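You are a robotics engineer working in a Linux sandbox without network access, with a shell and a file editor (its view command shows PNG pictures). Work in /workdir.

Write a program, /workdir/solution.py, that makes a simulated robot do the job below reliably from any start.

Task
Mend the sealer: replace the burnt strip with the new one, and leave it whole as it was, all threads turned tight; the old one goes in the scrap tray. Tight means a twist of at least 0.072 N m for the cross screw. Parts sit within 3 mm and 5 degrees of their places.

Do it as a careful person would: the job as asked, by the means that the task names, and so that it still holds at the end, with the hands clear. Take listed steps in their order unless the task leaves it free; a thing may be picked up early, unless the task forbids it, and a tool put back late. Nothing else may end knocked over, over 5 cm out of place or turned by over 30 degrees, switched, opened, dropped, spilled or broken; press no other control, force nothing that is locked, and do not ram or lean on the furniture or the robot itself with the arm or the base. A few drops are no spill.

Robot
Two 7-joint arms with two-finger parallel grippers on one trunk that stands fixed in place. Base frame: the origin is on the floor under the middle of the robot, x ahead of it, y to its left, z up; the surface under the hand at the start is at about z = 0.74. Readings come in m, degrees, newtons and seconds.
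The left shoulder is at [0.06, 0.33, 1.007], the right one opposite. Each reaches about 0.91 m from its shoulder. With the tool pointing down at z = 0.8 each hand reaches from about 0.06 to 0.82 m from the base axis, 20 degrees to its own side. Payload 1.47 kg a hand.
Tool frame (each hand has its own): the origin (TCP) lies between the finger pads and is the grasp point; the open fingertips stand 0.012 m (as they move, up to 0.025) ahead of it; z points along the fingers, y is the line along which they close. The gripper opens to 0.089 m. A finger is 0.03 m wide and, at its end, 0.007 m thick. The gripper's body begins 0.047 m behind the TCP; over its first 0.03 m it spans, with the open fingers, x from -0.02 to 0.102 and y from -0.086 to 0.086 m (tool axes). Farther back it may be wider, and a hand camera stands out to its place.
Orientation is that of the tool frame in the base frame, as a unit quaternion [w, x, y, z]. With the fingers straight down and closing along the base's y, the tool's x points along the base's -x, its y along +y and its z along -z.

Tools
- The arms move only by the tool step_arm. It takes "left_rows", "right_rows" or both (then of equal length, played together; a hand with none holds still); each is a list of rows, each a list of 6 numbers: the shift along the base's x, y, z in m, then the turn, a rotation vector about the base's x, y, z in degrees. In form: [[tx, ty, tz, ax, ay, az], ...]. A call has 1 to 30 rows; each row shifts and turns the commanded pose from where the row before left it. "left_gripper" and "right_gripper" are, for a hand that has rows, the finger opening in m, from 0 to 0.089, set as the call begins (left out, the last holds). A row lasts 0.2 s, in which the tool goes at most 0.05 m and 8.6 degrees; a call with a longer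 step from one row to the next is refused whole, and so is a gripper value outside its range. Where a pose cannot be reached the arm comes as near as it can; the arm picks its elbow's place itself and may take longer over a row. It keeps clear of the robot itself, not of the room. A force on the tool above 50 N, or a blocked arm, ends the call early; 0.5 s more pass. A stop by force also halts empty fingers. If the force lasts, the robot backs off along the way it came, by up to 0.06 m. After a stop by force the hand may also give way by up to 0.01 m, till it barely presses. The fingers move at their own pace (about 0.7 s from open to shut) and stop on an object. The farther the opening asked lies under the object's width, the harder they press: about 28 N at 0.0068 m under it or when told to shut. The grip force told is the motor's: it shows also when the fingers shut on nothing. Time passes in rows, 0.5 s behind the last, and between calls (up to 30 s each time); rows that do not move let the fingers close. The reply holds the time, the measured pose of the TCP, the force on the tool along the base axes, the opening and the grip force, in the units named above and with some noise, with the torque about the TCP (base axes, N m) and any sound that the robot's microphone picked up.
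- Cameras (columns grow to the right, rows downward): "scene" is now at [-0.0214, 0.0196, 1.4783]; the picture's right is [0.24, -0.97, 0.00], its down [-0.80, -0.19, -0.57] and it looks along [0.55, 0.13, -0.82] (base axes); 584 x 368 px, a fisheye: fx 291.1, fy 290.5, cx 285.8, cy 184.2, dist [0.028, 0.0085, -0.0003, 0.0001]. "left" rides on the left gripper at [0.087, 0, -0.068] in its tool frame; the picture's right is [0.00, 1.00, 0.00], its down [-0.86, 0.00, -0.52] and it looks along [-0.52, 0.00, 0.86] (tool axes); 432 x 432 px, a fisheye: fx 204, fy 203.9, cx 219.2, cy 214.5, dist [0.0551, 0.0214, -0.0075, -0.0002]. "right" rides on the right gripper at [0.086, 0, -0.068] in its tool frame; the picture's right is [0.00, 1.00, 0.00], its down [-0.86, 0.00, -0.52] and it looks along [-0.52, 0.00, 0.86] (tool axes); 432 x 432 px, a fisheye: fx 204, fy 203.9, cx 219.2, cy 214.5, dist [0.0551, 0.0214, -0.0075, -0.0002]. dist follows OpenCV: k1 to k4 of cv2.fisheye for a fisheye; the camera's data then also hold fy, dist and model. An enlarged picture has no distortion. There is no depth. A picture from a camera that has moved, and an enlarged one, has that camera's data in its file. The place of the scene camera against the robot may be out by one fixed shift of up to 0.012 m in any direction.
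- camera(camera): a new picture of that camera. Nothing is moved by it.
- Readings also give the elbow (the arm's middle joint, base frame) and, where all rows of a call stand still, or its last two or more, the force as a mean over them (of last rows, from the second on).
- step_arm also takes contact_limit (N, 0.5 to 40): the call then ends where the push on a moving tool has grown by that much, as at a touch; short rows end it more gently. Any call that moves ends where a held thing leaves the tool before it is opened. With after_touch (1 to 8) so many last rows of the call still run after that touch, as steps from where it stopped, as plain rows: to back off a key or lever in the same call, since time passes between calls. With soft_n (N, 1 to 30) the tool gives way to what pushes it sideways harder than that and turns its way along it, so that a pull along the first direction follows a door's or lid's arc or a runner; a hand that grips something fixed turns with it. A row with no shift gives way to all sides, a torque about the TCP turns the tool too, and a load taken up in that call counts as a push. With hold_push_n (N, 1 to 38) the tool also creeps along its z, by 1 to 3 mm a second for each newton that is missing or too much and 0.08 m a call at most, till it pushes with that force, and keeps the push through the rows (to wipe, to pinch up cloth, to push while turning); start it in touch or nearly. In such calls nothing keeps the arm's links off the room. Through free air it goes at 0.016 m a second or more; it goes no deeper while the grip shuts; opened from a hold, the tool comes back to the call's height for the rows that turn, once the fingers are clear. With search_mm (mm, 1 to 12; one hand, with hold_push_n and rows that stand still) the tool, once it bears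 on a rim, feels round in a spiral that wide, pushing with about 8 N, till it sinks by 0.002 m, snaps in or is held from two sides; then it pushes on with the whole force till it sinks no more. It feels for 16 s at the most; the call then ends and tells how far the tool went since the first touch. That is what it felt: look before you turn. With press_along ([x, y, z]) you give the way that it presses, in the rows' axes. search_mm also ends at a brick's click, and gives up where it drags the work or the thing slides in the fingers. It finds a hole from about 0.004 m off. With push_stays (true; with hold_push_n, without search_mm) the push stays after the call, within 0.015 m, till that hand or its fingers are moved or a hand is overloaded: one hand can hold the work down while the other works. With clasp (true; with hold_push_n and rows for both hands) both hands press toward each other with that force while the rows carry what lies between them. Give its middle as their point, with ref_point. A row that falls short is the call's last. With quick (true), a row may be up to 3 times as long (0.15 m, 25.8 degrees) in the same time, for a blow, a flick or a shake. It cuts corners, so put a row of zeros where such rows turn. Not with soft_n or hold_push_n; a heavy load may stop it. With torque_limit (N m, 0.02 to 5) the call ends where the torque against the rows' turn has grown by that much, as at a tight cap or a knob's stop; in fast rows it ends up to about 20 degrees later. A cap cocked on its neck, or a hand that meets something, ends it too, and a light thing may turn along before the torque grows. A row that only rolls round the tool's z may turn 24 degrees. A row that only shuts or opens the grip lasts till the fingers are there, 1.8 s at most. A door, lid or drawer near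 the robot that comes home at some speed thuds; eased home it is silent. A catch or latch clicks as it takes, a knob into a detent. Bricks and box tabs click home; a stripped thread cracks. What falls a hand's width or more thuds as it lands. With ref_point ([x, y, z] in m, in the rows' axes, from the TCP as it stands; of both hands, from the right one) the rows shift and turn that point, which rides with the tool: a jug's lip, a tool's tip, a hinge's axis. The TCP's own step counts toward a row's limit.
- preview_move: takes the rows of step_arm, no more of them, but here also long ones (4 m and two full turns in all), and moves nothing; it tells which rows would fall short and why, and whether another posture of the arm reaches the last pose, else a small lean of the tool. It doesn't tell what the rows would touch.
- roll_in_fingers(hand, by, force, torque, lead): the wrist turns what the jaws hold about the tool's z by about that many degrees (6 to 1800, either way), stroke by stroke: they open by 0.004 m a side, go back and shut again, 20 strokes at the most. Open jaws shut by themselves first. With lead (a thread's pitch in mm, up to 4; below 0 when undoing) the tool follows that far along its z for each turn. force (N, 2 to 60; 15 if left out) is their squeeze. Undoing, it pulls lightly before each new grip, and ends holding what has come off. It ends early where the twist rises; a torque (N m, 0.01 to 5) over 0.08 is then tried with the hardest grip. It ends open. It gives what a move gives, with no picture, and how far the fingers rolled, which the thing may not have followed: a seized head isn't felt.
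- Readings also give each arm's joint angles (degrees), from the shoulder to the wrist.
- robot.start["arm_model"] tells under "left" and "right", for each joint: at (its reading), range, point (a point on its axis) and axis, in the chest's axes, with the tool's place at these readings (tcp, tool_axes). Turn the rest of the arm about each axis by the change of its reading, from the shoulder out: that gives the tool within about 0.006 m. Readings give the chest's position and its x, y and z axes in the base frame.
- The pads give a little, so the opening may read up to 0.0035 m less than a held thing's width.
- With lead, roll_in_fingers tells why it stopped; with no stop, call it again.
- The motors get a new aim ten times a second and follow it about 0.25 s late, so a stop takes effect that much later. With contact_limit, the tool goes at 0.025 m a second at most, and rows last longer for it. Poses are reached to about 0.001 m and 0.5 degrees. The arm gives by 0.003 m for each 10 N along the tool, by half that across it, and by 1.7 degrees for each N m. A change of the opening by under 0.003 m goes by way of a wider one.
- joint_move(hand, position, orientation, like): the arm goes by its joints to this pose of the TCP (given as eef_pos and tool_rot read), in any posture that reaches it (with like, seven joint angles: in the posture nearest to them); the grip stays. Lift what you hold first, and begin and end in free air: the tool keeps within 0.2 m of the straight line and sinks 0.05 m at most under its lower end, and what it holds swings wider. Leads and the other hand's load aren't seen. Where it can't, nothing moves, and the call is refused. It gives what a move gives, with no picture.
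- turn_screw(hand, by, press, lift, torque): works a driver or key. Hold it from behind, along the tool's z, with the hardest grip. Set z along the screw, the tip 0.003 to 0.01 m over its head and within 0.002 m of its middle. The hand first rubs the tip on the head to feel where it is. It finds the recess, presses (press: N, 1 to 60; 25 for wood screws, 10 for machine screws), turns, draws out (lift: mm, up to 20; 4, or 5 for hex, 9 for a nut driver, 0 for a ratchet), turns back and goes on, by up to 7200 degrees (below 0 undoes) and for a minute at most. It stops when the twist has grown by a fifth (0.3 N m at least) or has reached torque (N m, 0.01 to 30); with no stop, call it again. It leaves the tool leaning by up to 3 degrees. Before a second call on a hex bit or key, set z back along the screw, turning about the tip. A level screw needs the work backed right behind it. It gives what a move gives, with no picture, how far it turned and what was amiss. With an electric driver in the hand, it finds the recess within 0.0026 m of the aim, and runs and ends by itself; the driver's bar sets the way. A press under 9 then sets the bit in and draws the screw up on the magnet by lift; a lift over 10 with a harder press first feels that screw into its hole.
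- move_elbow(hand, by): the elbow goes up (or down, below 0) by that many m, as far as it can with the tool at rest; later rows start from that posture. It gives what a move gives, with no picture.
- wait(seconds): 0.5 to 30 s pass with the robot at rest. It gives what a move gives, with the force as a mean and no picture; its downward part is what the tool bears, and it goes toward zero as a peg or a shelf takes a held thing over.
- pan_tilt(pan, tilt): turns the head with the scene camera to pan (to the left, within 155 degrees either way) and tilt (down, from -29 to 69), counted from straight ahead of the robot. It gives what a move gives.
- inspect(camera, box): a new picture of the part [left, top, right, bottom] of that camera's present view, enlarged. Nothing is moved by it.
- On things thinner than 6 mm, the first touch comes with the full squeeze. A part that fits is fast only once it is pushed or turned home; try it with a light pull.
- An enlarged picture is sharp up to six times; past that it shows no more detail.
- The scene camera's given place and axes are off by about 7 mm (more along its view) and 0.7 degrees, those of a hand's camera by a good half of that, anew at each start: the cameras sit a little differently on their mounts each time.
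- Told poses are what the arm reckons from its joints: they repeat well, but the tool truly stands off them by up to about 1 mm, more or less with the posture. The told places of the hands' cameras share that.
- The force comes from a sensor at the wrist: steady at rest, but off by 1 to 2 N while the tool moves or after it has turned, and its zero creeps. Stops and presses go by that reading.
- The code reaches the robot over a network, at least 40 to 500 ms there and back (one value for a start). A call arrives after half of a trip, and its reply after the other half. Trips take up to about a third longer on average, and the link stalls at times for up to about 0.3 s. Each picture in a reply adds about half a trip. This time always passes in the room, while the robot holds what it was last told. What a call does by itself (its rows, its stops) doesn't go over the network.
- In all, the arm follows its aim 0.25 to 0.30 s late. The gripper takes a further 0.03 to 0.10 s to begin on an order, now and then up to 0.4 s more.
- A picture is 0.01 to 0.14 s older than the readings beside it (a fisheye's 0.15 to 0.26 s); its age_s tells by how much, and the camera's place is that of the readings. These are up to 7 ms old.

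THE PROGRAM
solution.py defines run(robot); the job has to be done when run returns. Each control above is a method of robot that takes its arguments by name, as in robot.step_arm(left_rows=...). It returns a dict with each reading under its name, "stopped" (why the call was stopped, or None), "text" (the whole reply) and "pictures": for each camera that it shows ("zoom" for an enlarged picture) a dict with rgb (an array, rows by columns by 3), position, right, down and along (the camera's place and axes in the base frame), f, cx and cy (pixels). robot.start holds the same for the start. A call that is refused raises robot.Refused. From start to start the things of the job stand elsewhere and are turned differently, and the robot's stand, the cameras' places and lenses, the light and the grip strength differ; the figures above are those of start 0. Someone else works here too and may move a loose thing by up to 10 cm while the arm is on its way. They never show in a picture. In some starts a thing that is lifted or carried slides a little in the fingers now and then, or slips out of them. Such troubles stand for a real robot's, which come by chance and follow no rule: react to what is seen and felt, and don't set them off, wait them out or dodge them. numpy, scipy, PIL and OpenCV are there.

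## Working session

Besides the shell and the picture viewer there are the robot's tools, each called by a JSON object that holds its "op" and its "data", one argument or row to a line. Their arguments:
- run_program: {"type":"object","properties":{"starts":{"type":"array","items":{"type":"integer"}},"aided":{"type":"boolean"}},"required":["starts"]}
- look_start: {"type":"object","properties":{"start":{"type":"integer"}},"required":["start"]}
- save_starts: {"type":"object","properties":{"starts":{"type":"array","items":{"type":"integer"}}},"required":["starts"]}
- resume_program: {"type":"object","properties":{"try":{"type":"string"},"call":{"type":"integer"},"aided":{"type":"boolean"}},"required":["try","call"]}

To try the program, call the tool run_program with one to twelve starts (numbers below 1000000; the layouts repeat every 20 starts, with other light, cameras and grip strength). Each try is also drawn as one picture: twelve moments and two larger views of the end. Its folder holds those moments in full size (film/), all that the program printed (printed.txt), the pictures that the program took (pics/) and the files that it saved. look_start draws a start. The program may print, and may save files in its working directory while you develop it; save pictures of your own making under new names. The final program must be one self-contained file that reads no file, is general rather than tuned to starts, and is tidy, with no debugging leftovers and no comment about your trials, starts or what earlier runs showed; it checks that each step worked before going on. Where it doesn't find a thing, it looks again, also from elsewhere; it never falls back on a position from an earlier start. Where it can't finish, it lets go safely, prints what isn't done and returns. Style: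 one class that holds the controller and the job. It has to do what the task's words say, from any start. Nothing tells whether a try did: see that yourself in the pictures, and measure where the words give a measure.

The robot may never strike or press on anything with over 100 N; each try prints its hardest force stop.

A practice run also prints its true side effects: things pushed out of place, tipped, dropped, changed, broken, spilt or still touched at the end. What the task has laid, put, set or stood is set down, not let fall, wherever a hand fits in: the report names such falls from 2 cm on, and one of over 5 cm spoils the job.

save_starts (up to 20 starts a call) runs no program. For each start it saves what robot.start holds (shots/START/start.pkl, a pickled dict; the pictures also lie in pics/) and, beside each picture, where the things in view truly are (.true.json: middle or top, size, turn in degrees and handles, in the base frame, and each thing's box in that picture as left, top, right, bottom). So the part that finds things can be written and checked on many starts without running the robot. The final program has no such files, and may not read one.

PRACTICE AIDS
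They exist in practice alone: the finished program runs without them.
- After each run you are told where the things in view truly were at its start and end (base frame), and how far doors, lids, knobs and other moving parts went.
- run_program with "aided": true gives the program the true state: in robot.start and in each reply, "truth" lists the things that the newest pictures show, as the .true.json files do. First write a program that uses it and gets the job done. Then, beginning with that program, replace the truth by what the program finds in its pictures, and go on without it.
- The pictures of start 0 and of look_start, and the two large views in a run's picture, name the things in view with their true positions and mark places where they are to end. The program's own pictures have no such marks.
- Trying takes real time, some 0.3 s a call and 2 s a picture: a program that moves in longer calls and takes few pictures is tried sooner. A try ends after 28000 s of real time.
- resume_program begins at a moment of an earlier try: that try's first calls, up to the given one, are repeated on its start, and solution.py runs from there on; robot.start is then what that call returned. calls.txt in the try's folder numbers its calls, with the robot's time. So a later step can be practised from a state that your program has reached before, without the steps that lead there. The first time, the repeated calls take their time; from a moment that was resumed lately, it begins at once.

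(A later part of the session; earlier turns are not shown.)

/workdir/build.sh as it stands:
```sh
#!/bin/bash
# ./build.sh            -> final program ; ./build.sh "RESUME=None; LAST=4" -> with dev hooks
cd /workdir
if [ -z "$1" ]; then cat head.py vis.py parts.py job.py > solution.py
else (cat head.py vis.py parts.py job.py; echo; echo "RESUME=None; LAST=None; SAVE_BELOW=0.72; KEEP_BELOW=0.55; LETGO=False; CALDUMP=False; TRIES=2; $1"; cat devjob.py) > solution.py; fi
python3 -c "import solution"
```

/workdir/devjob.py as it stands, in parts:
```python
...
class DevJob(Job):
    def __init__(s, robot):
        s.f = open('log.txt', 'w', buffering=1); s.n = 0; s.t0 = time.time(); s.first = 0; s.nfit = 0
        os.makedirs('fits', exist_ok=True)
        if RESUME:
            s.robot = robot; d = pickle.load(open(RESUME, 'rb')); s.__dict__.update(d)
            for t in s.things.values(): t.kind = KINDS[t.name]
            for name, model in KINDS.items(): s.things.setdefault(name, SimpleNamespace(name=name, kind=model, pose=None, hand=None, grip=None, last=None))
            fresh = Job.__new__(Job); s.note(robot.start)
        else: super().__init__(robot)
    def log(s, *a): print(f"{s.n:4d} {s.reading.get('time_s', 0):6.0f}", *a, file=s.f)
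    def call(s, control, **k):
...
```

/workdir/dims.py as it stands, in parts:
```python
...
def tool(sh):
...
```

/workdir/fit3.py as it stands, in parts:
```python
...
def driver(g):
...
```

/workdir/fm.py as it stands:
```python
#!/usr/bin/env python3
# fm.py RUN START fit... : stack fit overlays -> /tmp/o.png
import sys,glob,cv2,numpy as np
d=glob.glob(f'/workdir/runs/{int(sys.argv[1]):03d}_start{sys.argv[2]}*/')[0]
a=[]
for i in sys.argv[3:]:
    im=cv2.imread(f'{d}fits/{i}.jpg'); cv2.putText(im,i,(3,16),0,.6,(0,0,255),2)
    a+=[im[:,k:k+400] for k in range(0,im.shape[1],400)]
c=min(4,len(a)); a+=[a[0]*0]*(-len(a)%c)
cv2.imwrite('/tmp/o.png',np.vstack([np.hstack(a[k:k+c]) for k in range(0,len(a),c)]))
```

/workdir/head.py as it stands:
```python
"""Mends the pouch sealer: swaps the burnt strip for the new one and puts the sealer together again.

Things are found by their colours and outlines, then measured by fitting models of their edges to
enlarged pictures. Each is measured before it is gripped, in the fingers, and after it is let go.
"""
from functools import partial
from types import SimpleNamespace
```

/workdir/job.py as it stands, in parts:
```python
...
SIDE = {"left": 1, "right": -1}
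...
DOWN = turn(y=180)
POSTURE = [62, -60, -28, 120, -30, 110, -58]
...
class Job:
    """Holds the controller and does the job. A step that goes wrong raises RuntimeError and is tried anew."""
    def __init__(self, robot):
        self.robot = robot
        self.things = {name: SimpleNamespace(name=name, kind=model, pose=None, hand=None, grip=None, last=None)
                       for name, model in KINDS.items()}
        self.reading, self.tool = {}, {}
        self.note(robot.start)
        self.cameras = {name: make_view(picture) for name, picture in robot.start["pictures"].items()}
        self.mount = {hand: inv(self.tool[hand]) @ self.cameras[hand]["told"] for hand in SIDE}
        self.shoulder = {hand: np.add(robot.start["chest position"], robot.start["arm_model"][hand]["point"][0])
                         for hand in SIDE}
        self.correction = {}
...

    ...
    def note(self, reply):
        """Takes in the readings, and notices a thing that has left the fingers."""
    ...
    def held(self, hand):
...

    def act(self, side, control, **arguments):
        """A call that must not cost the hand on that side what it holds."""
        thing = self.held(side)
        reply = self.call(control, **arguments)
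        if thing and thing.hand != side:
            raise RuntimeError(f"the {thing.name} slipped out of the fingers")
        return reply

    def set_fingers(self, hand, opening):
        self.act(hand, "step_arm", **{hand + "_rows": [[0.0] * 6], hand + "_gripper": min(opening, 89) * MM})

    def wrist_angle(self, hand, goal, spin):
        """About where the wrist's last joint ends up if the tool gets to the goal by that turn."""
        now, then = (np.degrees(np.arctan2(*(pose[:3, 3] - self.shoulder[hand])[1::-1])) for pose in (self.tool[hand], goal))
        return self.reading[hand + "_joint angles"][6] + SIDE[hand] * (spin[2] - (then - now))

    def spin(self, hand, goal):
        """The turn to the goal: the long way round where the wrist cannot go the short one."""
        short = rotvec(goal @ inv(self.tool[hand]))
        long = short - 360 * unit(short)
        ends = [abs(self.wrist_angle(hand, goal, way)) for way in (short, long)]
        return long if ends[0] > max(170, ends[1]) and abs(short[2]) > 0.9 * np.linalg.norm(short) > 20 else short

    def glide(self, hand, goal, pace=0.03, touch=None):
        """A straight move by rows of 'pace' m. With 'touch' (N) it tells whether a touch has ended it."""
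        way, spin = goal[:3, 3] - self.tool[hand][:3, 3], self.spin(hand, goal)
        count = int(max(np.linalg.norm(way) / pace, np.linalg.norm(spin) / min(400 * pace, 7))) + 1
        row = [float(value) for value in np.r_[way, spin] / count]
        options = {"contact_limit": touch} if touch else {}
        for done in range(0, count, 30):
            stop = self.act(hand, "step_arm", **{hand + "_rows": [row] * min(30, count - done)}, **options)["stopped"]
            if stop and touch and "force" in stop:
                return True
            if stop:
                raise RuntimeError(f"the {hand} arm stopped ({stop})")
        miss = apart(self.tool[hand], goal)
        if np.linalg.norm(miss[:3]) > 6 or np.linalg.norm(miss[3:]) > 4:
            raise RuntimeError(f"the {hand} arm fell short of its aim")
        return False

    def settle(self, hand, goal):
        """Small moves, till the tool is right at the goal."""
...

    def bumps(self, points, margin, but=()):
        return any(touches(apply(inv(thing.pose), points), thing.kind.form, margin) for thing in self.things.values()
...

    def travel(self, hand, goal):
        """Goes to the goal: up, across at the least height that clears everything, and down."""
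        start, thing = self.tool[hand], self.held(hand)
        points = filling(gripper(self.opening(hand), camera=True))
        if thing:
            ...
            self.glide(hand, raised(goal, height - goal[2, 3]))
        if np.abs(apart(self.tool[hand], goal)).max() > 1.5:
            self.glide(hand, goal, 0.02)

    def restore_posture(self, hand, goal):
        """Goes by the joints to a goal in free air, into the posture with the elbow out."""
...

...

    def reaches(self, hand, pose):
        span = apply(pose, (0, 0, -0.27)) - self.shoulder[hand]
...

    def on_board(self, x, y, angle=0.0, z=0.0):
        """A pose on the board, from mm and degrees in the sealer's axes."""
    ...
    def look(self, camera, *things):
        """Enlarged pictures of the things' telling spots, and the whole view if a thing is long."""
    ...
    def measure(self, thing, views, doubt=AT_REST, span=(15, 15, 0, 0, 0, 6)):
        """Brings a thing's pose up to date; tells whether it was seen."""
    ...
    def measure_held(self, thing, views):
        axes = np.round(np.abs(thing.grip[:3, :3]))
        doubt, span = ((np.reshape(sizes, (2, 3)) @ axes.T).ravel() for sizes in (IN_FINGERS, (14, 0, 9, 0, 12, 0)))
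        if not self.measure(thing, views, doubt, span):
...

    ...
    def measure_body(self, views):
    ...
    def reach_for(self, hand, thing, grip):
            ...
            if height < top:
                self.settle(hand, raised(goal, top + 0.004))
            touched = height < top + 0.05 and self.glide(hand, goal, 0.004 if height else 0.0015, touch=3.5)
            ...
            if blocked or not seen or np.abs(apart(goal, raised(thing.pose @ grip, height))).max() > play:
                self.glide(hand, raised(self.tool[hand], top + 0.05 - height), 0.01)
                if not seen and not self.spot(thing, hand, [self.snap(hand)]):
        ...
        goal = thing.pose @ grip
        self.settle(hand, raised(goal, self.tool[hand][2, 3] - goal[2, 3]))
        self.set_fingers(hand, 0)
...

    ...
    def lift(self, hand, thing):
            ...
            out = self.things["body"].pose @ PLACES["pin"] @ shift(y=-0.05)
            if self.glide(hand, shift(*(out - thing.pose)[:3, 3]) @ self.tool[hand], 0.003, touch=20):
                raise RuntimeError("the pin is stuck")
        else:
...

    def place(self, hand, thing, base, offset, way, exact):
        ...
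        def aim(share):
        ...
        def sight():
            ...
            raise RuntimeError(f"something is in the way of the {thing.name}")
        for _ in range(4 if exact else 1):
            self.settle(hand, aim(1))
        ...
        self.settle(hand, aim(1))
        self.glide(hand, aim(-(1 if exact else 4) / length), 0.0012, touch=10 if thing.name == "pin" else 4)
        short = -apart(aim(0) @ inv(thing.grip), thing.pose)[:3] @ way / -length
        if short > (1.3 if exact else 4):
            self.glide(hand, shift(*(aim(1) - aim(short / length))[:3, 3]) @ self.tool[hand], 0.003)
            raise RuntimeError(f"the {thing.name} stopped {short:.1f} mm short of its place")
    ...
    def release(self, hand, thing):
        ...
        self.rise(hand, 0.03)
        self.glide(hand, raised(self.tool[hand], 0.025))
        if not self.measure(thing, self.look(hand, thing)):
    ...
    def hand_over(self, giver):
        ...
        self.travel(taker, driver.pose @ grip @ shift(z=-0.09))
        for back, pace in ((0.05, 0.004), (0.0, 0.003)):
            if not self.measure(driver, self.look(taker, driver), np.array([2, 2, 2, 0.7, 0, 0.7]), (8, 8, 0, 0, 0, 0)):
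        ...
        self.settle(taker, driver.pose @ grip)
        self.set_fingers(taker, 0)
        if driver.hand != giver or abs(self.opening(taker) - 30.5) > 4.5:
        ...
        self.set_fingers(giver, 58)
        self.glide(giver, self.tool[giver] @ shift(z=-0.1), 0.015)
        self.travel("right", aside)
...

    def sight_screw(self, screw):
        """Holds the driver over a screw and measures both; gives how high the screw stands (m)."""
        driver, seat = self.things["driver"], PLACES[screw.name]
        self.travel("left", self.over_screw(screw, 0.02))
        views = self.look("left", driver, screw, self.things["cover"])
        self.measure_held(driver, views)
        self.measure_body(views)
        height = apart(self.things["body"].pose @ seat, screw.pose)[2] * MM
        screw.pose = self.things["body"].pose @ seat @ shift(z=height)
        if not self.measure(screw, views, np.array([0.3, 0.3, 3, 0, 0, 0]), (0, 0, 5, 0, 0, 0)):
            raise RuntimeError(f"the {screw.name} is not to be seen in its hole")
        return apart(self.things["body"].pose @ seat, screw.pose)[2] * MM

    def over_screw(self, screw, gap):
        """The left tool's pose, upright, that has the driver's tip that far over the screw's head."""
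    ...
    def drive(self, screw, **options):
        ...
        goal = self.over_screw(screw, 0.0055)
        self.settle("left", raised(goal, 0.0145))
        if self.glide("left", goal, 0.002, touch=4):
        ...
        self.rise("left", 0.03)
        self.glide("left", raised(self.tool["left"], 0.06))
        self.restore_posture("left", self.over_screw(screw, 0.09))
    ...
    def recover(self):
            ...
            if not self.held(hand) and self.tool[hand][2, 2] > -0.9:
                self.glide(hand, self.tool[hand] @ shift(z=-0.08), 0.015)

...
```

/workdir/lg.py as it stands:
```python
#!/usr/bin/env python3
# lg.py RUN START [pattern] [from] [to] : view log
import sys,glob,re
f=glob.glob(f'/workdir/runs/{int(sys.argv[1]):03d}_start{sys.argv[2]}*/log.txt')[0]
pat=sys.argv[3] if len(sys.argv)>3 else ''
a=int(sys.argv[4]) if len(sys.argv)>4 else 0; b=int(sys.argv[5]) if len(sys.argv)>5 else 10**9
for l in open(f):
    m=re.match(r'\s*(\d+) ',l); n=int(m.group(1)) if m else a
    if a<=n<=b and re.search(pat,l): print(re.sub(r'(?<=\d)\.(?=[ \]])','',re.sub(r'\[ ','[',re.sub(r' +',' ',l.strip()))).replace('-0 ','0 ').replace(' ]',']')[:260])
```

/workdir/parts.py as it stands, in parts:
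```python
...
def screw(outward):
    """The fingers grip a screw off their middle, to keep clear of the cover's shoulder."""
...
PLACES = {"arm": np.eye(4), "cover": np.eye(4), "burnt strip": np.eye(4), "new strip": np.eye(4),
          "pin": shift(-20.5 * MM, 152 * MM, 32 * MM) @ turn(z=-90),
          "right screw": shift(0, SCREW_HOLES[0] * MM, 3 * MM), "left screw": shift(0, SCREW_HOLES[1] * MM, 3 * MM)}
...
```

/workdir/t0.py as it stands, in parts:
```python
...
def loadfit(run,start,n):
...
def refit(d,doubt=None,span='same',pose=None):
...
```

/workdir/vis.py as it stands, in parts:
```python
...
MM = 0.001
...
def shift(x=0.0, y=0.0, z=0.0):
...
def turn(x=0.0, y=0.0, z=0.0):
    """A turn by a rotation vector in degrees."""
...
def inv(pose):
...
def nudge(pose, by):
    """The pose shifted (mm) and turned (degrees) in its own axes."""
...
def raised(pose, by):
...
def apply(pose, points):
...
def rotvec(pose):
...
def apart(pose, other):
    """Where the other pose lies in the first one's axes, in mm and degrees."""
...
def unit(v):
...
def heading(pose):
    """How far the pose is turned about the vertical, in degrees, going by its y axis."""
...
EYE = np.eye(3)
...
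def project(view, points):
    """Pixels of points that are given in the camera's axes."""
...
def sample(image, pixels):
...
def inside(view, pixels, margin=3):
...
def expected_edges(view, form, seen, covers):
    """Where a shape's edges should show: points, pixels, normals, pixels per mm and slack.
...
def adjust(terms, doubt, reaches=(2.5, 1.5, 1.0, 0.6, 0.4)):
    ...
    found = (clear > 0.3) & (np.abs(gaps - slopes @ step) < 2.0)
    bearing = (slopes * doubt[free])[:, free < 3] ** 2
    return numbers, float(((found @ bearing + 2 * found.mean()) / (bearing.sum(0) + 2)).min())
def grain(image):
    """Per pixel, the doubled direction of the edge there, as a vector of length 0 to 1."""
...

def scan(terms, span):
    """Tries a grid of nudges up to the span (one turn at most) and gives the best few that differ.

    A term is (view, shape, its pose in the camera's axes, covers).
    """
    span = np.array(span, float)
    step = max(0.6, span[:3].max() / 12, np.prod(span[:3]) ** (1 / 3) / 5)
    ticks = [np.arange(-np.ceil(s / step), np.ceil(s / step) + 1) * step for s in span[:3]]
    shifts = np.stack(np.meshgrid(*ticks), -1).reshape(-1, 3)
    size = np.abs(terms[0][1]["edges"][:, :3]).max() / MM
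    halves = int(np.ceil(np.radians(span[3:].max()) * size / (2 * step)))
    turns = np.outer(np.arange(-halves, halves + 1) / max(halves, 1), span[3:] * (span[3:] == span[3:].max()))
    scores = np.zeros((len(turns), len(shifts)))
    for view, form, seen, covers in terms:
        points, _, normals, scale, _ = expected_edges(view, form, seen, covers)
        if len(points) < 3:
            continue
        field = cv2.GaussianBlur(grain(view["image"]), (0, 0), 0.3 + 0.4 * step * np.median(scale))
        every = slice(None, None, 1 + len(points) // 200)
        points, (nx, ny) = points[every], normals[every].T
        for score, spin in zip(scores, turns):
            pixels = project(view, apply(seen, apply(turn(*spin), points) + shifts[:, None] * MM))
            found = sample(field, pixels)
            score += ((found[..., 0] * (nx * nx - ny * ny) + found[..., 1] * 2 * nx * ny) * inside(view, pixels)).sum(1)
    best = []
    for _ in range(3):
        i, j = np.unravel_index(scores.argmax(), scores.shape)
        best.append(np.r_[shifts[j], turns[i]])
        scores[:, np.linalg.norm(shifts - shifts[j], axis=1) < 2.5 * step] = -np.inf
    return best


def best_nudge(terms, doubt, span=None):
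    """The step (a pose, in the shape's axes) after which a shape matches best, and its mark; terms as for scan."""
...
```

View /tmp/o.png

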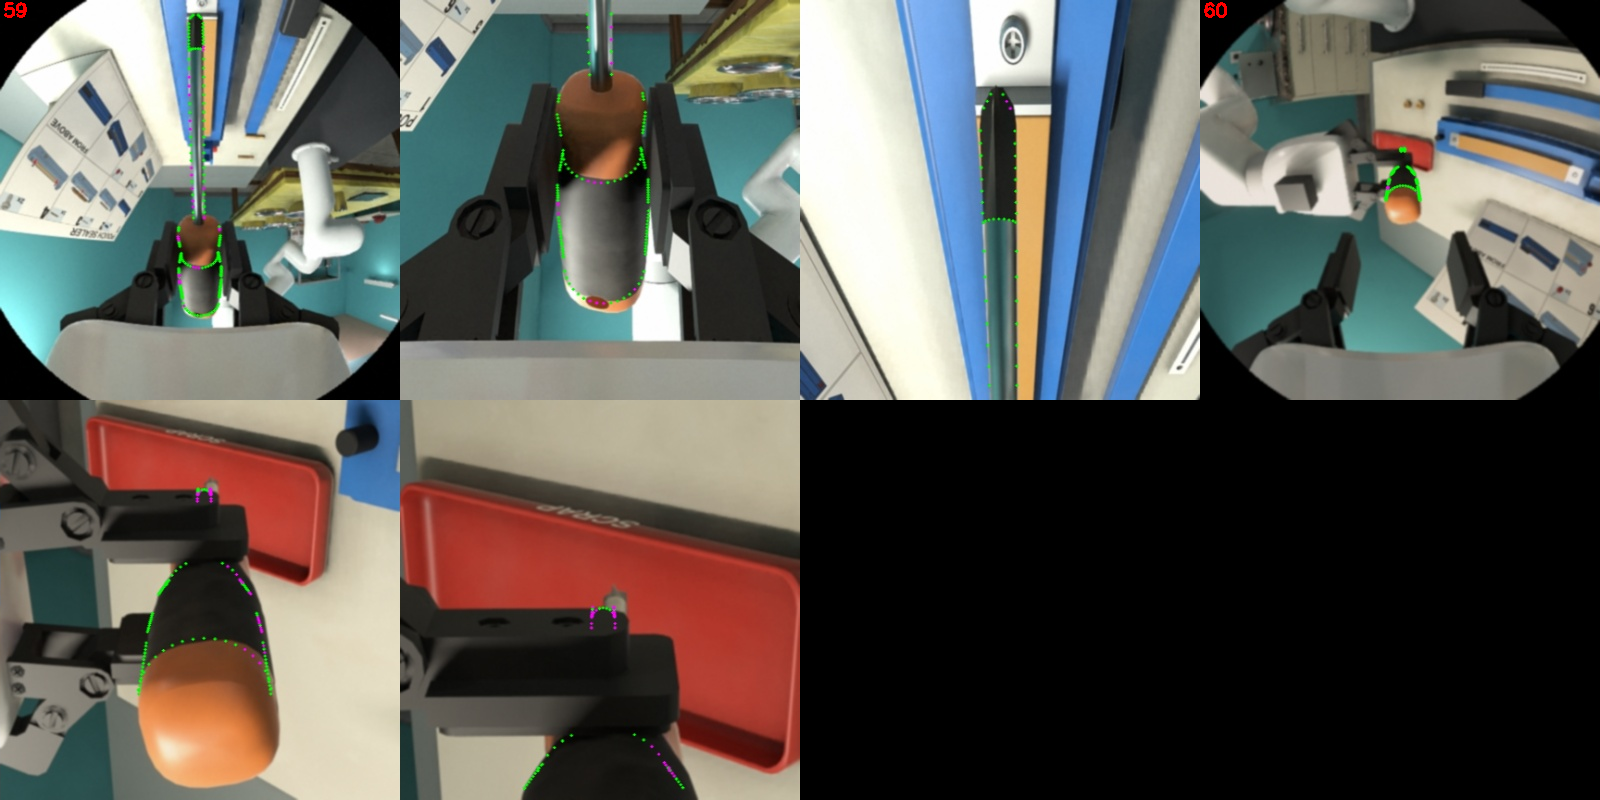

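```bash
cd /workdir && cat > solution.py <<'EOF'
import numpy as np
from scipy.spatial.transform import Rotation as R
np.set_printoptions(precision=2,suppress=True,linewidth=200)
def run(robot):
    f=open('log.txt','w')
    def st(rows,**k):
        r=robot.step_arm(right_rows=rows,**k)
        return np.array(r['right_eef_pos'])*1000, (R.from_quat(np.roll(r['right_tool_rot'],-1))*R.from_rotvec([0,np.pi,0])).as_rotvec(degrees=True), r
    st([[0,0,-.012,0,0,-7]]*13)
    p0,r0,_=st([[0]*6]*3); c=np.zeros(3)
    def seq(name,L,**k):
        nonlocal c
        print('#',name,file=f)
        for rows in L:
            rows=[[a/1000 for a in r]+[0,0,0] for r in rows]
            p,r,rep=st(rows,**k); c=c+np.array(rows)[:,:3].sum(0)*1000
            print('cmd',c,'err',p-p0-c,'rot',r-r0,rep['time_s'],file=f)
    seq('0.05 x',[[[.05,0,0]]]*6)
    seq('0.2 x',[[[.2,0,0]]]*8)
    seq('-0.2 x',[[[-.2,0,0]]]*8)
    seq('0.5 y',[[[0,.5,0]]]*5)
    seq('0.5 y + zeros',[[[0,-.5,0]]+[[0,0,0]]*4]*5)
    seq('z down/up 10x1',[[[0,0,-1]]*10,[[0,0,1]]*10]*3)
    seq('z down/up 10x1 contact',[[[0,0,-1]]*10,[[0,0,1]]*10]*3,contact_limit=4)
    seq('zero',[[[0,0,0]]]*2)
EOF
```

```text
(no output)
```

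{"op": "run_program", "data": {
  "starts": [0],
  "aided": true
}}

```text
start 0: the program ran to its end; ended at 77 s after 48 calls; force stops 0; side effects: none; picture: runs/025_start0/film.png
truly, at the start (base frame, m): new strip middle [0.272, 0.3, 0.764], turned -90.0 degrees; strip cover middle [0.402, 0.03, 0.82], turned -90.0 degrees; sealer arm middle [0.402, 0.027, 0.851], turned -90.0 degrees; hinge pin middle [0.395, 0.182, 0.846], turned -90.0 degrees; sealer scrap top [0.48, -0.305, 0.756], turned -90.0 degrees; sealer body middle [0.4, 0.03, 0.805], turned -90.0 degrees; scrap tray middle [0.48, -0.305, 0.762], turned -90.0 degrees; sealer board middle [0.467, 0.0, 0.754], turned -90.0 degrees; cross screwdriver middle [0.262, -0.27, 0.767], turned 90.0 degrees; leaflet middle [0.635, 0.2, 0.885], turned -90.0 degrees
truly, at the end (base frame, m): new strip middle [0.272, 0.3, 0.764], turned -90.0 degrees; strip cover middle [0.402, 0.03, 0.82], turned -90.0 degrees; sealer arm middle [0.402, 0.027, 0.851], turned -90.0 degrees; hinge pin middle [0.395, 0.182, 0.846], turned -90.0 degrees; sealer scrap top [0.48, -0.305, 0.756], turned -90.0 degrees; scrap tray middle [0.48, -0.305, 0.762], turned -90.0 degrees; sealer board middle [0.467, 0.0, 0.754], turned -90.0 degrees; sealer body middle [0.4, 0.03, 0.805], turned -90.0 degrees; cross screwdriver middle [0.262, -0.27, 0.767], turned 90.0 degrees; leaflet middle [0.635, 0.2, 0.885], turned -90.0 degrees
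```

```bash
cd /workdir && cat runs/025_start0/log.txt
```

```text
# 0.05 x
cmd [0.05 0.   0.  ] err [-0.05  0.    0.  ] rot [0. 0. 0.] 5.7
cmd [0.1 0.  0. ] err [-0.1  0.   0. ] rot [0. 0. 0.] 6.8
cmd [0.15 0.   0.  ] err [-0.15  0.    0.  ] rot [0. 0. 0.] 7.8
cmd [0.2 0.  0. ] err [-0.2  0.   0. ] rot [0. 0. 0.] 8.8
cmd [0.25 0.   0.  ] err [-0.25  0.    0.  ] rot [0. 0. 0.] 9.8
cmd [0.3 0.  0. ] err [-0.3  0.   0. ] rot [0. 0. 0.] 10.8
# 0.2 x
cmd [0.5 0.  0. ] err [-0.5  0.   0. ] rot [0. 0. 0.] 11.8
cmd [0.7 0.  0. ] err [ 0.3  0.  -0.2] rot [ 0.    0.   -0.08] 12.8
cmd [0.9 0.  0. ] err [-0.   0.  -0.2] rot [0. 0. 0.] 13.8
cmd [1.1 0.  0. ] err [-0.2  0.  -0.2] rot [0. 0. 0.] 14.8
cmd [1.3 0.  0. ] err [-0.4  0.  -0.2] rot [0. 0. 0.] 15.9
cmd [1.5 0.  0. ] err [-0.6  0.  -0.2] rot [0. 0. 0.] 16.9
cmd [1.7 0.  0. ] err [ 0.4 -0.7 -0.3] rot [0. 0. 0.] 17.9
cmd [1.9 0.  0. ] err [ 0.1 -0.6 -0.2] rot [0. 0. 0.] 18.9
# -0.2 x
cmd [1.7 0.  0. ] err [ 0.3 -0.6 -0.2] rot [0. 0. 0.] 19.9
cmd [1.5 0.  0. ] err [ 0.5 -0.6 -0.2] rot [0. 0. 0.] 20.9
cmd [1.3 0.  0. ] err [-0.4  0.3 -0.1] rot [ 0.    0.   -0.08] 21.9
cmd [1.1 0.  0. ] err [-0.2  0.2 -0.2] rot [0. 0. 0.] 22.9
cmd [0.9 0.  0. ] err [-0.   0.2 -0.2] rot [0. 0. 0.] 23.9
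cmd [0.7 0.  0. ] err [ 0.2  0.2 -0.2] rot [0. 0. 0.] 25.0
cmd [0.5 0.  0. ] err [ 0.4  0.2 -0.2] rot [0. 0. 0.] 26.0
cmd [0.3 0.  0. ] err [-0.5 -0.2 -0.1] rot [0. 0. 0.] 27.0
# 0.5 y
cmd [0.3 0.5 0. ] err [-0.5 -0.7 -0.2] rot [0. 0. 0.] 28.0
cmd [0.3 1.  0. ] err [-0.6 -0.3  0. ] rot [0. 0. 0.] 29.0
cmd [0.3 1.5 0. ] err [-0.5 -1.  -0.1] rot [0. 0. 0.] 30.0
cmd [0.3 2.  0. ] err [-0.4  0.  -0.2] rot [-0.13 -0.13  0.  ] 31.0
cmd [0.3 2.5 0. ] err [-0.4 -0.5 -0.1] rot [0. 0. 0.] 32.0
# 0.5 y + zeros
cmd [0.3 2.  0. ] err [-0.4  0.  -0.1] rot [0. 0. 0.] 33.8
cmd [0.3 1.5 0. ] err [-0.2 -0.7  0. ] rot [0. 0. 0.] 35.6
cmd [0.3 1.  0. ] err [-0.2 -0.2  0. ] rot [0. 0. 0.] 37.4
cmd [0.3 0.5 0. ] err [ 0.1 -0.2 -0.2] rot [0. 0. 0.] 39.2
cmd [0.3 0.  0. ] err [ 0.1  0.3 -0.2] rot [0. 0. 0.] 41.0
# z down/up 10x1
cmd [  0.3   0.  -10. ] err [-0.2 -0.2 -0.1] rot [-0.13 -0.13  0.  ] 43.9
cmd [0.3 0.  0. ] err [ 0.5  0.  -0.5] rot [0. 0. 0.] 46.7
cmd [  0.3   0.  -10. ] err [ 0.2 -0.2 -0.3] rot [-0.13 -0.13  0.  ] 49.5
cmd [0.3 0.  0. ] err [-0.1  0.1 -0.6] rot [0. 0. 0.] 52.3
cmd [  0.3   0.  -10. ] err [-0.2 -0.1 -0.5] rot [-0.13 -0.13  0.  ] 55.1
cmd [0.3 0.  0. ] err [ 0.5  0.2 -0.8] rot [0. 0. 0.] 57.9
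# z down/up 10x1 contact
cmd [  0.3   0.  -10. ] err [ 0.   0.1 -0.9] rot [-0.13 -0.13  0.  ] 60.7
cmd [0.3 0.  0. ] err [ 0.   0.1 -0.1] rot [0. 0. 0.] 63.5
cmd [  0.3   0.  -10. ] err [-0.2 -0.1 -0.3] rot [-0.13 -0.13  0.  ] 66.3
cmd [0.3 0.  0. ] err [ 0.1 -0.3 -0.9] rot [-0.    0.   -0.16] 69.2
cmd [  0.3   0.  -10. ] err [ 0.3 -0.1 -0.2] rot [-0.13 -0.13  0.  ] 72.0
cmd [0.3 0.  0. ] err [ 0.2 -0.6 -0.5] rot [0. 0. 0.] 74.8
# zero
cmd [0.3 0.  0. ] err [ 0.1 -0.6 -0.8] rot [0. 0. 0.] 75.8
cmd [0.3 0.  0. ] err [ 0.1 -0.6 -0.7] rot [0. 0. 0.] 76.8
```

```bash
cd /workdir && python3 - <<'EOF'
j=open('job.py').read()
a=j.index('    def act(self, side'); b=j.index('    def bumps(self')
new='''    def act(self, side, control, **arguments):
        """A call that moves one hand; it must not cost the hand what it holds."""
        thing = self.held(side)
        reply = self.call(control, **arguments)
        if reply["stopped"] or control != "step_arm":
            self.aim[side] = self.tool[side]
        if thing and thing.hand != side:
            raise RuntimeError(f"the {thing.name} slipped out of the fingers")
        return reply

    def set_fingers(self, hand, opening):
        self.act(hand, "step_arm", **{hand + "_rows": [[0.0] * 6], hand + "_gripper": min(opening, 89) * MM})

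    def wrist_angle(self, hand, goal, spin):
        """About where the wrist's last joint ends up if the tool gets to the goal by that turn."""
        now, then = (np.degrees(np.arctan2(*(pose[:3, 3] - self.shoulder[hand])[1::-1])) for pose in (self.aim[hand], goal))
        return self.reading[hand + "_joint angles"][6] + SIDE[hand] * (spin[2] - (then - now))

    def spin(self, hand, goal):
        """The turn to the goal: the long way round where the wrist cannot go the short one."""
        short = rotvec(goal @ inv(self.aim[hand]))
        long = short - 360 * unit(short)
        ends = [abs(self.wrist_angle(hand, goal, way)) for way in (short, long)]
        return long if ends[0] > max(170, ends[1]) and abs(short[2]) > 0.9 * np.linalg.norm(short) > 20 else short

    def glide(self, hand, goal, pace=0.03, touch=None):
        """A straight move by rows of 'pace' m. With 'touch' (N) it tells whether a touch has ended it.

        Rows count from the commanded pose, which the tool follows in small jumps; so that pose is tracked.
        """
        way, spin = goal[:3, 3] - self.aim[hand][:3, 3], self.spin(hand, goal)
        count = int(max(np.linalg.norm(way) / pace, np.linalg.norm(spin) / min(400 * pace, 7))) + 1
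        row = [float(value) for value in np.r_[way, spin] / count]
        options = {"contact_limit": touch} if touch else {}
        for done in range(0, count, 30):
            stop = self.act(hand, "step_arm", **{hand + "_rows": [row] * min(30, count - done)}, **options)["stopped"]
            if stop and touch and "force" in stop:
                return True
            if stop:
                raise RuntimeError(f"the {hand} arm stopped ({stop})")
        miss = apart(goal, self.tool[hand])
        if np.linalg.norm(miss[:3]) > 6 or np.linalg.norm(miss[3:]) > 4:
            self.aim[hand] = self.tool[hand]
            raise RuntimeError(f"the {hand} arm fell short of its aim")
        self.aim[hand] = nudge(goal, 0.25 * miss)
        return False

    def rise(self, hand, by):
        if self.glide(hand, raised(self.aim[hand], by), 0.004, touch=10):
            raise RuntimeError(f"the {hand} hand is held down")

'''
j=j[:a]+new+j[b:]
j=j.replace("        self.note(robot.start)\n","        self.note(robot.start)\n        self.aim = dict(self.tool)\n")
j=j.replace("        start, thing = self.tool[hand], self.held(hand)\n","        start, thing = self.aim[hand], self.held(hand)\n")
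j=j.replace("        if np.abs(apart(self.tool[hand], goal)).max() > 1.5:\n","        if np.abs(apart(self.aim[hand], goal)).max() > 0.5:\n")
j=j.replace("                self.settle(hand, raised(goal, top + 0.004))","                self.glide(hand, raised(goal, top + 0.004), 0.004)")
j=j.replace("raised(self.tool[hand], top + 0.05 - height)","raised(self.aim[hand], top + 0.05 - height)")
j=j.replace("        self.settle(hand, raised(goal, self.tool[hand][2, 3] - goal[2, 3]))","        self.glide(hand, raised(goal, self.aim[hand][2, 3] - goal[2, 3]), 0.004)")
j=j.replace("shift(*(out - thing.pose)[:3, 3]) @ self.tool[hand]","shift(*(out - thing.pose)[:3, 3]) @ self.aim[hand]")
old=j[j.index("        for _ in range(4 if exact else 1):"):j.index("        self.glide(hand, aim(-(1 if exact")]
j=j.replace(old,'''        for _ in range(3 if exact else 1):
            sight()
            step = apart(self.aim[hand], aim(1))
            self.glide(hand, aim(1), 0.004)
            if np.abs(step).max() < 1:
                break
''')
j=j.replace("        short = -apart(aim(0) @ inv(thing.grip), thing.pose)[:3] @ way / -length","        short = apart(base.pose @ offset, thing.pose)[:3] @ way / length")
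j=j.replace("            self.glide(hand, shift(*(aim(1) - aim(short / length))[:3, 3]) @ self.tool[hand], 0.003)","            self.glide(hand, aim(1), 0.003)")
j=j.replace("        self.glide(hand, raised(self.tool[hand], 0.025))","        self.glide(hand, raised(self.aim[hand], 0.025))")
old=j[j.index("        for back, pace in ((0.05, 0.004)"):j.index("        self.set_fingers(taker, 0)")]
j=j.replace(old,'''        if self.glide(taker, driver.pose @ grip, 0.004, touch=5):
            raise RuntimeError("the hands met wrongly")
''')
j=j.replace("self.glide(giver, self.tool[giver] @ shift(z=-0.1), 0.015)","self.glide(giver, self.aim[giver] @ shift(z=-0.1), 0.015)")
j=j.replace('        self.settle("left", raised(goal, 0.0145))','        self.glide("left", raised(goal, 0.0145), 0.004)')
j=j.replace('raised(self.tool["left"], 0.06)','raised(self.aim["left"], 0.06)').replace("self.glide(hand, self.tool[hand] @ shift(z=-0.08), 0.015)","self.glide(hand, self.aim[hand] @ shift(z=-0.08), 0.015)")
open('job.py','w').write(j)
d=open('devjob.py').read()
d=d.replace("            fresh = Job.__new__(Job); s.note(robot.start)","            s.note(robot.start)\n            if 'aim' not in d: s.aim = dict(s.tool)")
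open('devjob.py','w').write(d)
EOF
grep -n "settle\|self.tool\[" job.py | cut -c1-170
./build.sh "LAST=5; SAVE_BELOW=1.1; TRIES=1; RESUME='/workdir/runs/022_start0/state4.pkl'"
```

```text
36:        self.mount = {hand: inv(self.tool[hand]) @ self.cameras[hand]["told"] for hand in SIDE}
111:        self.tool[hand] = pose
130:            self.aim[side] = self.tool[side]
165:        miss = apart(goal, self.tool[hand])
167:            self.aim[hand] = self.tool[hand]
212:        if np.abs(apart(self.tool[hand], goal)).max() > 10:
228:        told = self.tool[camera] @ self.mount[camera] if camera in SIDE else self.cameras[camera]["told"]
247:        view["hands"] = [(gripper(self.opening(hand), hand != camera), self.tool[hand]) for hand in SIDE]
260:        palm = inv(self.tool[camera]) if camera in SIDE else None
280:                thing.grip = inv(pose) @ self.tool[thing.hand]
386:            view = self.snap(hand, apply(self.tool[hand], (0, 0, 0.01)), (opening + 50) * MM)
469:            blocked = touched and self.tool[hand][2, 3] > goal[2, 3] + 0.002
489:        held = inv(self.tool[hand]) @ thing.pose
717:            if not self.held(hand) and self.tool[hand][2, 2] > -0.9:
```

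{"op": "resume_program", "data": {
  "try": "022_start0",
  "call": 235,
  "aided": true
}}

```text
start 0: the program ran to its end; ended at 424 s after 66 calls; force stops 0; side effects: sealer driver is still touched; picture: runs/026_start0/film.png
truly, at the start (base frame, m): new strip middle [0.272, 0.3, 0.764], turned -90.0 degrees; strip cover middle [0.402, 0.03, 0.82], turned -90.0 degrees; sealer arm middle [0.402, 0.027, 0.851], turned -90.0 degrees; hinge pin middle [0.395, 0.182, 0.846], turned -90.0 degrees; sealer scrap top [0.48, -0.305, 0.756], turned -90.0 degrees; sealer body middle [0.4, 0.03, 0.805], turned -90.0 degrees; scrap tray middle [0.48, -0.305, 0.762], turned -90.0 degrees; sealer board middle [0.467, 0.0, 0.754], turned -90.0 degrees; cross screwdriver middle [0.262, -0.27, 0.767], turned 90.0 degrees; leaflet middle [0.635, 0.2, 0.885], turned -90.0 degrees
truly, at the end (base frame, m): new strip middle [0.246, 0.03, 0.756], turned -90.0 degrees; strip cover middle [0.402, 0.03, 0.82], turned -90.0 degrees; sealer arm middle [0.296, 0.029, 0.773], turned -90.0 degrees; hinge pin middle [0.396, 0.303, 0.761], turned -90.0 degrees; sealer scrap top [0.48, -0.305, 0.756], turned -90.0 degrees; cross screwdriver middle [0.404, -0.088, 0.944], turned 12.0 degrees; sealer body middle [0.4, 0.03, 0.805], turned -90.0 degrees; sealer board middle [0.467, 0.0, 0.754], turned -90.0 degrees; scrap tray middle [0.48, -0.305, 0.762], turned -90.0 degrees; leaflet middle [0.635, 0.2, 0.885], turned -90.0 degrees
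Trying to undo the right screw: the driver cannot be made out in the fingers.
Gave up: the driver cannot be made out in the fingers. Not done: undo the right screw.
```

```bash
cd /workdir && ./lg.py 26 0 '' 274 1000 | cut -c1-200 | head -70; ./fm.py 26 0 60
```

```text
274 373 step_ r 8 [261.8 -290.6 812] [-2.7 -3.2 -90.4] F [0.1, 0.2, -0.8] w 30.0
275 376 step_ r 7 [262.1 -290.6 1020.4] [-2.8 -3.1 -90.4] F [0.1, 0.1, -1.1] w 30.0
276 382 step_ r 26 [374 -259.4 1020.5] [-0.3 0.1 90.2] F [-0.1, 0.0, -1.0] w 30.0 [-7, -32, 16, 136, 9, 75, 94]
277 382 step_ r 1 [373.7 -259.3 1031] [-0.3 0.1 90.3] F [0.0, 0.1, -1.1] w 30.0
278 385 step_ r 8 [403.8 -49.5 1032] [35 -35.2 84.9] F [-0.5, -0.5, -0.8] w 30.0
281 385 fit59 driver H 0.85 moved [-0.24 -0.67 -0.38 -0.12 0.03 0.3] at [1.06 -49.59 226 0.68 68.78 -166.16]
282 387 step_ r 1 [402.4 -50.7 1030.5] [35.3 -34.8 84.7] F [-0.3, -0.5, -0.6] w 30.0
283 389 step_ l 1 [329 499.4 1049.6] [0.1 0 90.1] F [-0.1, 0.1, -0.1] w 58.1
284 390 step_ l 3 [328.9 499.2 1120.8] [0 0 90.1] F [0.0, 0.0, -0.3] w 58.1
285 394 step_ l 15 [403.4 60.6 1120.5] [-44.7 0.1 0.5] F [0.0, -0.2, 0.0] w 58.1 [123, -87, -52, 126, -54, 74, -102]
286 400 step_ l 23 [402.9 -3.3 1057.8] [-44.7 0.1 0.5] F [0.0, 0.1, 0.0] w 58.1 [128, -86, -63, 130, -63, 64, -98]
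287 401 step_ l 1 [403.2 -2.6 1058] [-44.7 0.1 0.6] F [0.0, 2.4, 0.1] w 29.3
288 403 step_ r 1 [402.9 -50.5 1030.6] [35.2 -34.8 84.7] F [-0.5, -0.3, 0.1] w 57.8
289 405 step_ r 7 [402.4 -120.9 1102.3] [35.2 -34.8 84.7] F [-0.7, -0.4, 0.1] w 57.8
290 407 step_ r 7 [373.1 -259.8 1102.3] [0 -0.5 89.7] F [0.2, 0.1, -0.3] w 57.8
291 409 step_ r 5 [372.9 -259.2 1019.7] [0.3 -0.3 90.3] F [-0.2, 0.3, -0.4] w 57.8
292 410 step_ r 2 [372.5 -259.5 1049.4] [0.3 -0.3 90.3] F [-0.2, -0.3, -0.3] w 57.8
293 416 step_ r 26 [330.4 -499.2 1049.4] [0.3 0.3 -90.1] F [0.0, 0.0, -0.1] w 57.8 [30, -48, -42, 130, -29, 89, -91]
294 420 step_ l 15 [401.9 -88.2 1058.4] [-0.1 0 90.3] F [0.1, 0.5, -0.1] w 29.3 [172, -39, -93, 84, -39, 92, -14]
295 421 step_ l 2 [401 -88.5 1018.7] [0.1 0 90.2] F [0.0, 0.4, 0.0] w 29.3
301 421 fit60 driver H 0.41 moved [-7.7 10.42 -0.14 -0.19 0.02 -7.13] at [-2.48 -109.96 169.02 -74.13 66.04 -74.8]
301 421 TROUBLE the driver cannot be made out in the fingers
301 421 STEP 5 undo the left screw real 78
301 421 END real 78
```

View /tmp/o.png

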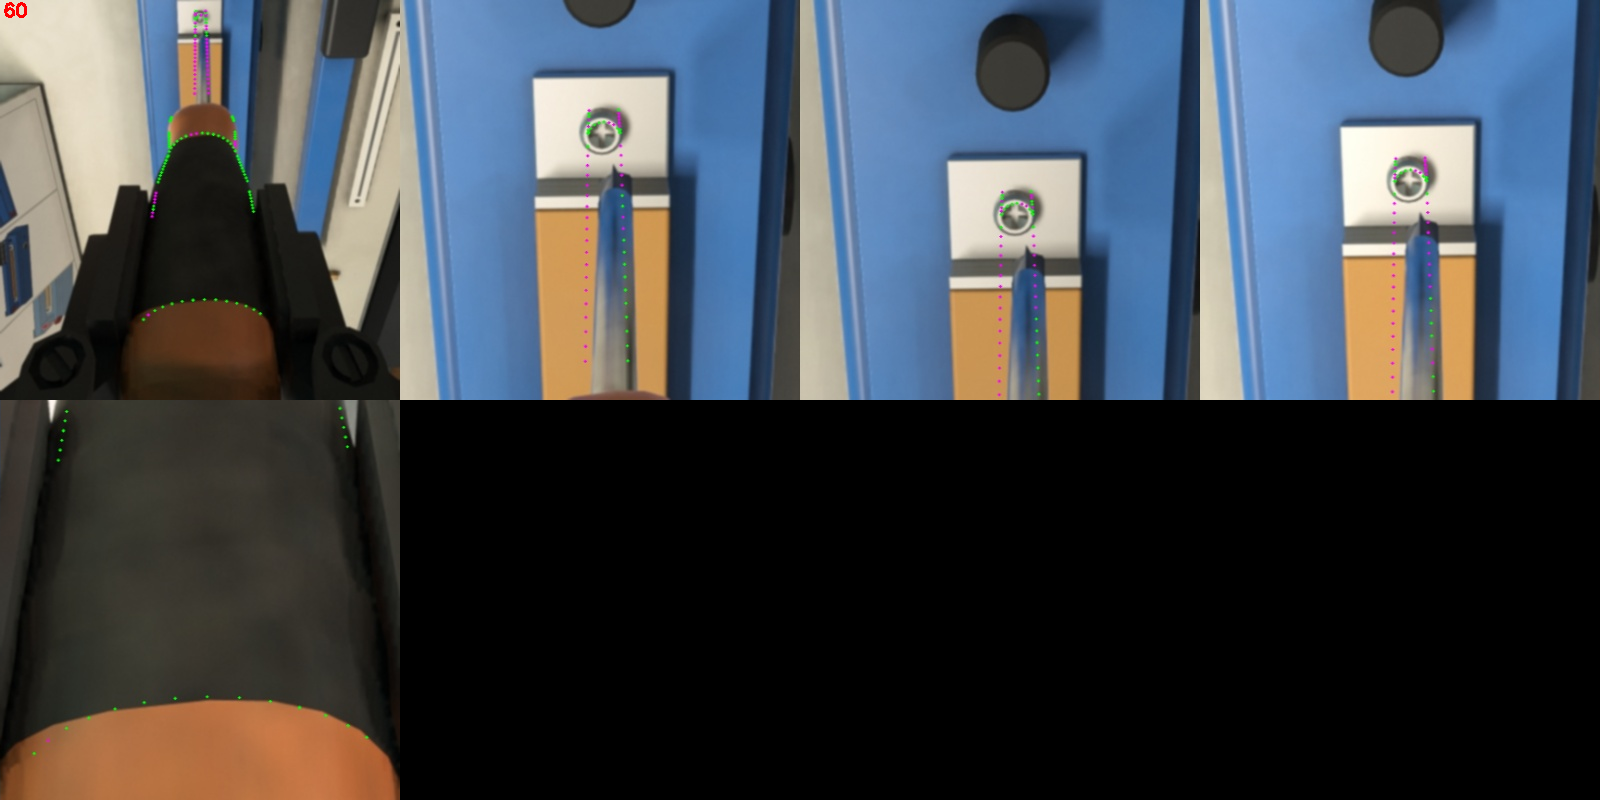

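```bash
cd /workdir && python3 - <<'EOF'
v=open('vis.py').read()
a=v.index('def scan(terms, span):'); b=v.index('def best_nudge')
new='''def scan(terms, span):
    """Tries a grid of nudges up to the span and gives the best few that differ.

    A term is (view, shape, its pose in the camera's axes, covers).
    """
    corners = terms[0][1]["edges"][:, None, :3] / MM
    levers = np.r_[1, 1, 1, np.radians(np.linalg.norm(np.cross(corners, EYE), axis=2).max(0)) / 2]
    step = 0.6
    while np.prod(2 * np.round(span * levers / step) + 1) > 12000:
        step *= 1.1
    ticks = [np.arange(-count, count + 1) * step / lever for count, lever in zip(np.round(span * levers / step), levers)]
    shifts, turns = (np.stack(np.meshgrid(*axes), -1).reshape(-1, 3) for axes in (ticks[:3], ticks[3:]))
    scores = np.zeros((len(turns), len(shifts)))
    for view, form, seen, covers in terms:
        points, _, normals, scale, _ = expected_edges(view, form, seen, covers)
        if len(points) < 3:
            continue
        field = cv2.GaussianBlur(grain(view["image"]), (0, 0), 0.3 + 0.4 * step * np.median(scale))
        every = slice(None, None, 1 + len(points) // 150)
        points, (nx, ny) = points[every], normals[every].T
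        for score, spin in zip(scores, turns):
            pixels = project(view, apply(seen, apply(turn(*spin), points) + shifts[:, None] * MM))
            found = sample(field, pixels)
            score += ((found[..., 0] * (nx * nx - ny * ny) + found[..., 1] * 2 * nx * ny) * inside(view, pixels)).sum(1)
    nudges = np.hstack([np.tile(shifts, (len(turns), 1)), np.repeat(turns, len(shifts), 0)])
    scores, best = scores.ravel(), []
    for _ in range(3):
        best.append(nudges[scores.argmax()])
        scores[np.linalg.norm((nudges - best[-1]) * levers, axis=1) < 2.5 * step] = -np.inf
    return best


'''
v=v[:a]+new+v[b:]
v=v.replace("[:, free < 3] ** 2","[:, free < 6] ** 2")
open('vis.py','w').write(v)
j=open('job.py').read()
j=j.replace("(14, 0, 9, 0, 12, 0)","(12, 0, 9, 2, 10, 0)")
a=j.index('    def sight_screw(self, screw):'); b=j.index('    def over_screw(')
j=j[:a]+'''    def sight_screw(self, screw):
        """Measures the driver over the bare board, then a screw under its tip; gives how high that stands (m)."""
        driver, body, seat = self.things["driver"], self.things["body"], PLACES[screw.name]
        self.relax("left", self.on_board(-75, 250, 90, 340) @ DOWN)
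        self.measure_held(driver, self.look("left", driver))
        self.travel("left", self.over_screw(screw, 0.03))
        views = self.look("left", screw, body)
        self.measure_body(views)
        screw.pose = body.pose @ seat @ shift(z=apart(body.pose @ seat, screw.pose)[2] * MM)
        if not self.measure(screw, views, np.array([0.3, 0.3, 3, 0, 0, 0]), (0, 0, 5, 0, 0, 0)):
            raise RuntimeError(f"the {screw.name} is not to be seen in its hole")
        return apart(body.pose @ seat, screw.pose)[2] * MM

'''+j[b:]
j=j.replace('''        self.glide("left", raised(self.aim["left"], 0.06))
        self.restore_posture("left", self.over_screw(screw, 0.09))
''','')
a=j.index('    def restore_posture(self'); b=j.index('    def reaches(self')
j=j[:a]+'''    def relax(self, hand, goal):
        """Travels to a goal in free air, and there brings the elbow back out if it has wandered."""
        self.travel(hand, goal)
        if not 20 < self.reading[hand + "_joint angles"][0] < 100:
            like = list(POSTURE)
            like[6] += float((SIDE[hand] * heading(goal) + 90) % 360 - 180)
            quaternion = np.roll(Rotation.from_matrix(goal[:3, :3]).as_quat(), 1).tolist()
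            self.act(hand, "joint_move", hand=hand, position=goal[:3, 3].tolist(), orientation=quaternion, like=like)

    def stand_by(self, hand):
        """Takes a hand out of the way; the driver stays over the board."""
        if self.held(hand):
            self.travel(hand, self.on_board(-60, 350 * SIDE[hand], 90 * SIDE[hand], 240) @ DOWN)
        else:
            self.relax(hand, shift(0.33, 0.5 * SIDE[hand], 1.05) @ turn(z=90 * SIDE[hand]) @ DOWN)

'''+j[b:]
j=j.replace("        if np.abs(apart(self.aim[hand], goal)).max() > 0.5:\n","        if np.abs(apart(self.aim[hand], goal)).max() > 0.7:\n")
open('job.py','w').write(j)
EOF
python3 - <<'EOF'
exec(open('/workdir/t0.py').read())
for n in (55,56,57,58,59,60):
    d=loadfit(26,0,n); t=time.time(); p,m=refit(d); print(n,d['name'],round(d['mark'],2),round(m,2),apart(d['result'],p),round(time.time()-t,1))
EOF
./build.sh "LAST=5; SAVE_BELOW=1.1; TRIES=1; RESUME='/workdir/runs/022_start0/state4.pkl'"
```

```text
55 body 0.58 0.58 [0. 0. 0. 0. 0. 0.] 1.0
56 driver 0.84 0.82 [ 0. -0. -0. -0. -0.  0.] 0.7
57 driver 0.51 0.43 [0. 0. 0. 0. 0. 0.] 0.7
58 driver 0.77 0.77 [0. 0. 0. 0. 0. 0.] 0.1
59 driver 0.85 0.81 [0. 0. 0. 0. 0. 0.] 0.1
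60 driver 0.41 0.41 [ 0.2  -0.15 -0.01 -0.01 -0.    0.05] 1.0
```

{"op": "resume_program", "data": {
  "try": "022_start0",
  "call": 235,
  "aided": true
}}

```text
start 0: the program ran to its end; ended at 835 s after 149 calls; force stops 0; side effects: sealer driver is still touched; picture: runs/027_start0/film.png
truly, at the start (base frame, m): new strip middle [0.272, 0.3, 0.764], turned -90.0 degrees; strip cover middle [0.402, 0.03, 0.82], turned -90.0 degrees; sealer arm middle [0.402, 0.027, 0.851], turned -90.0 degrees; hinge pin middle [0.395, 0.182, 0.846], turned -90.0 degrees; sealer scrap top [0.48, -0.305, 0.756], turned -90.0 degrees; sealer body middle [0.4, 0.03, 0.805], turned -90.0 degrees; scrap tray middle [0.48, -0.305, 0.762], turned -90.0 degrees; sealer board middle [0.467, 0.0, 0.754], turned -90.0 degrees; cross screwdriver middle [0.262, -0.27, 0.767], turned 90.0 degrees; leaflet middle [0.635, 0.2, 0.885], turned -90.0 degrees
truly, at the end (base frame, m): new strip middle [0.246, 0.03, 0.756], turned -90.0 degrees; strip cover middle [0.402, 0.03, 0.82], turned -90.0 degrees; sealer arm middle [0.296, 0.029, 0.773], turned -90.0 degrees; hinge pin middle [0.396, 0.303, 0.761], turned -90.0 degrees; cross screw middle [0.402, -0.088, 0.818], turned 17.0 degrees; sealer scrap top [0.48, -0.305, 0.756], turned -90.0 degrees; cross screwdriver middle [0.405, -0.092, 0.958], turned 43.0 degrees; sealer body middle [0.401, 0.03, 0.805], turned -90.0 degrees; sealer board middle [0.467, 0.0, 0.754], turned -90.0 degrees; scrap tray middle [0.48, -0.305, 0.762], turned -90.0 degrees; leaflet middle [0.635, 0.2, 0.885], turned -90.0 degrees
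The sealer is mended.
```

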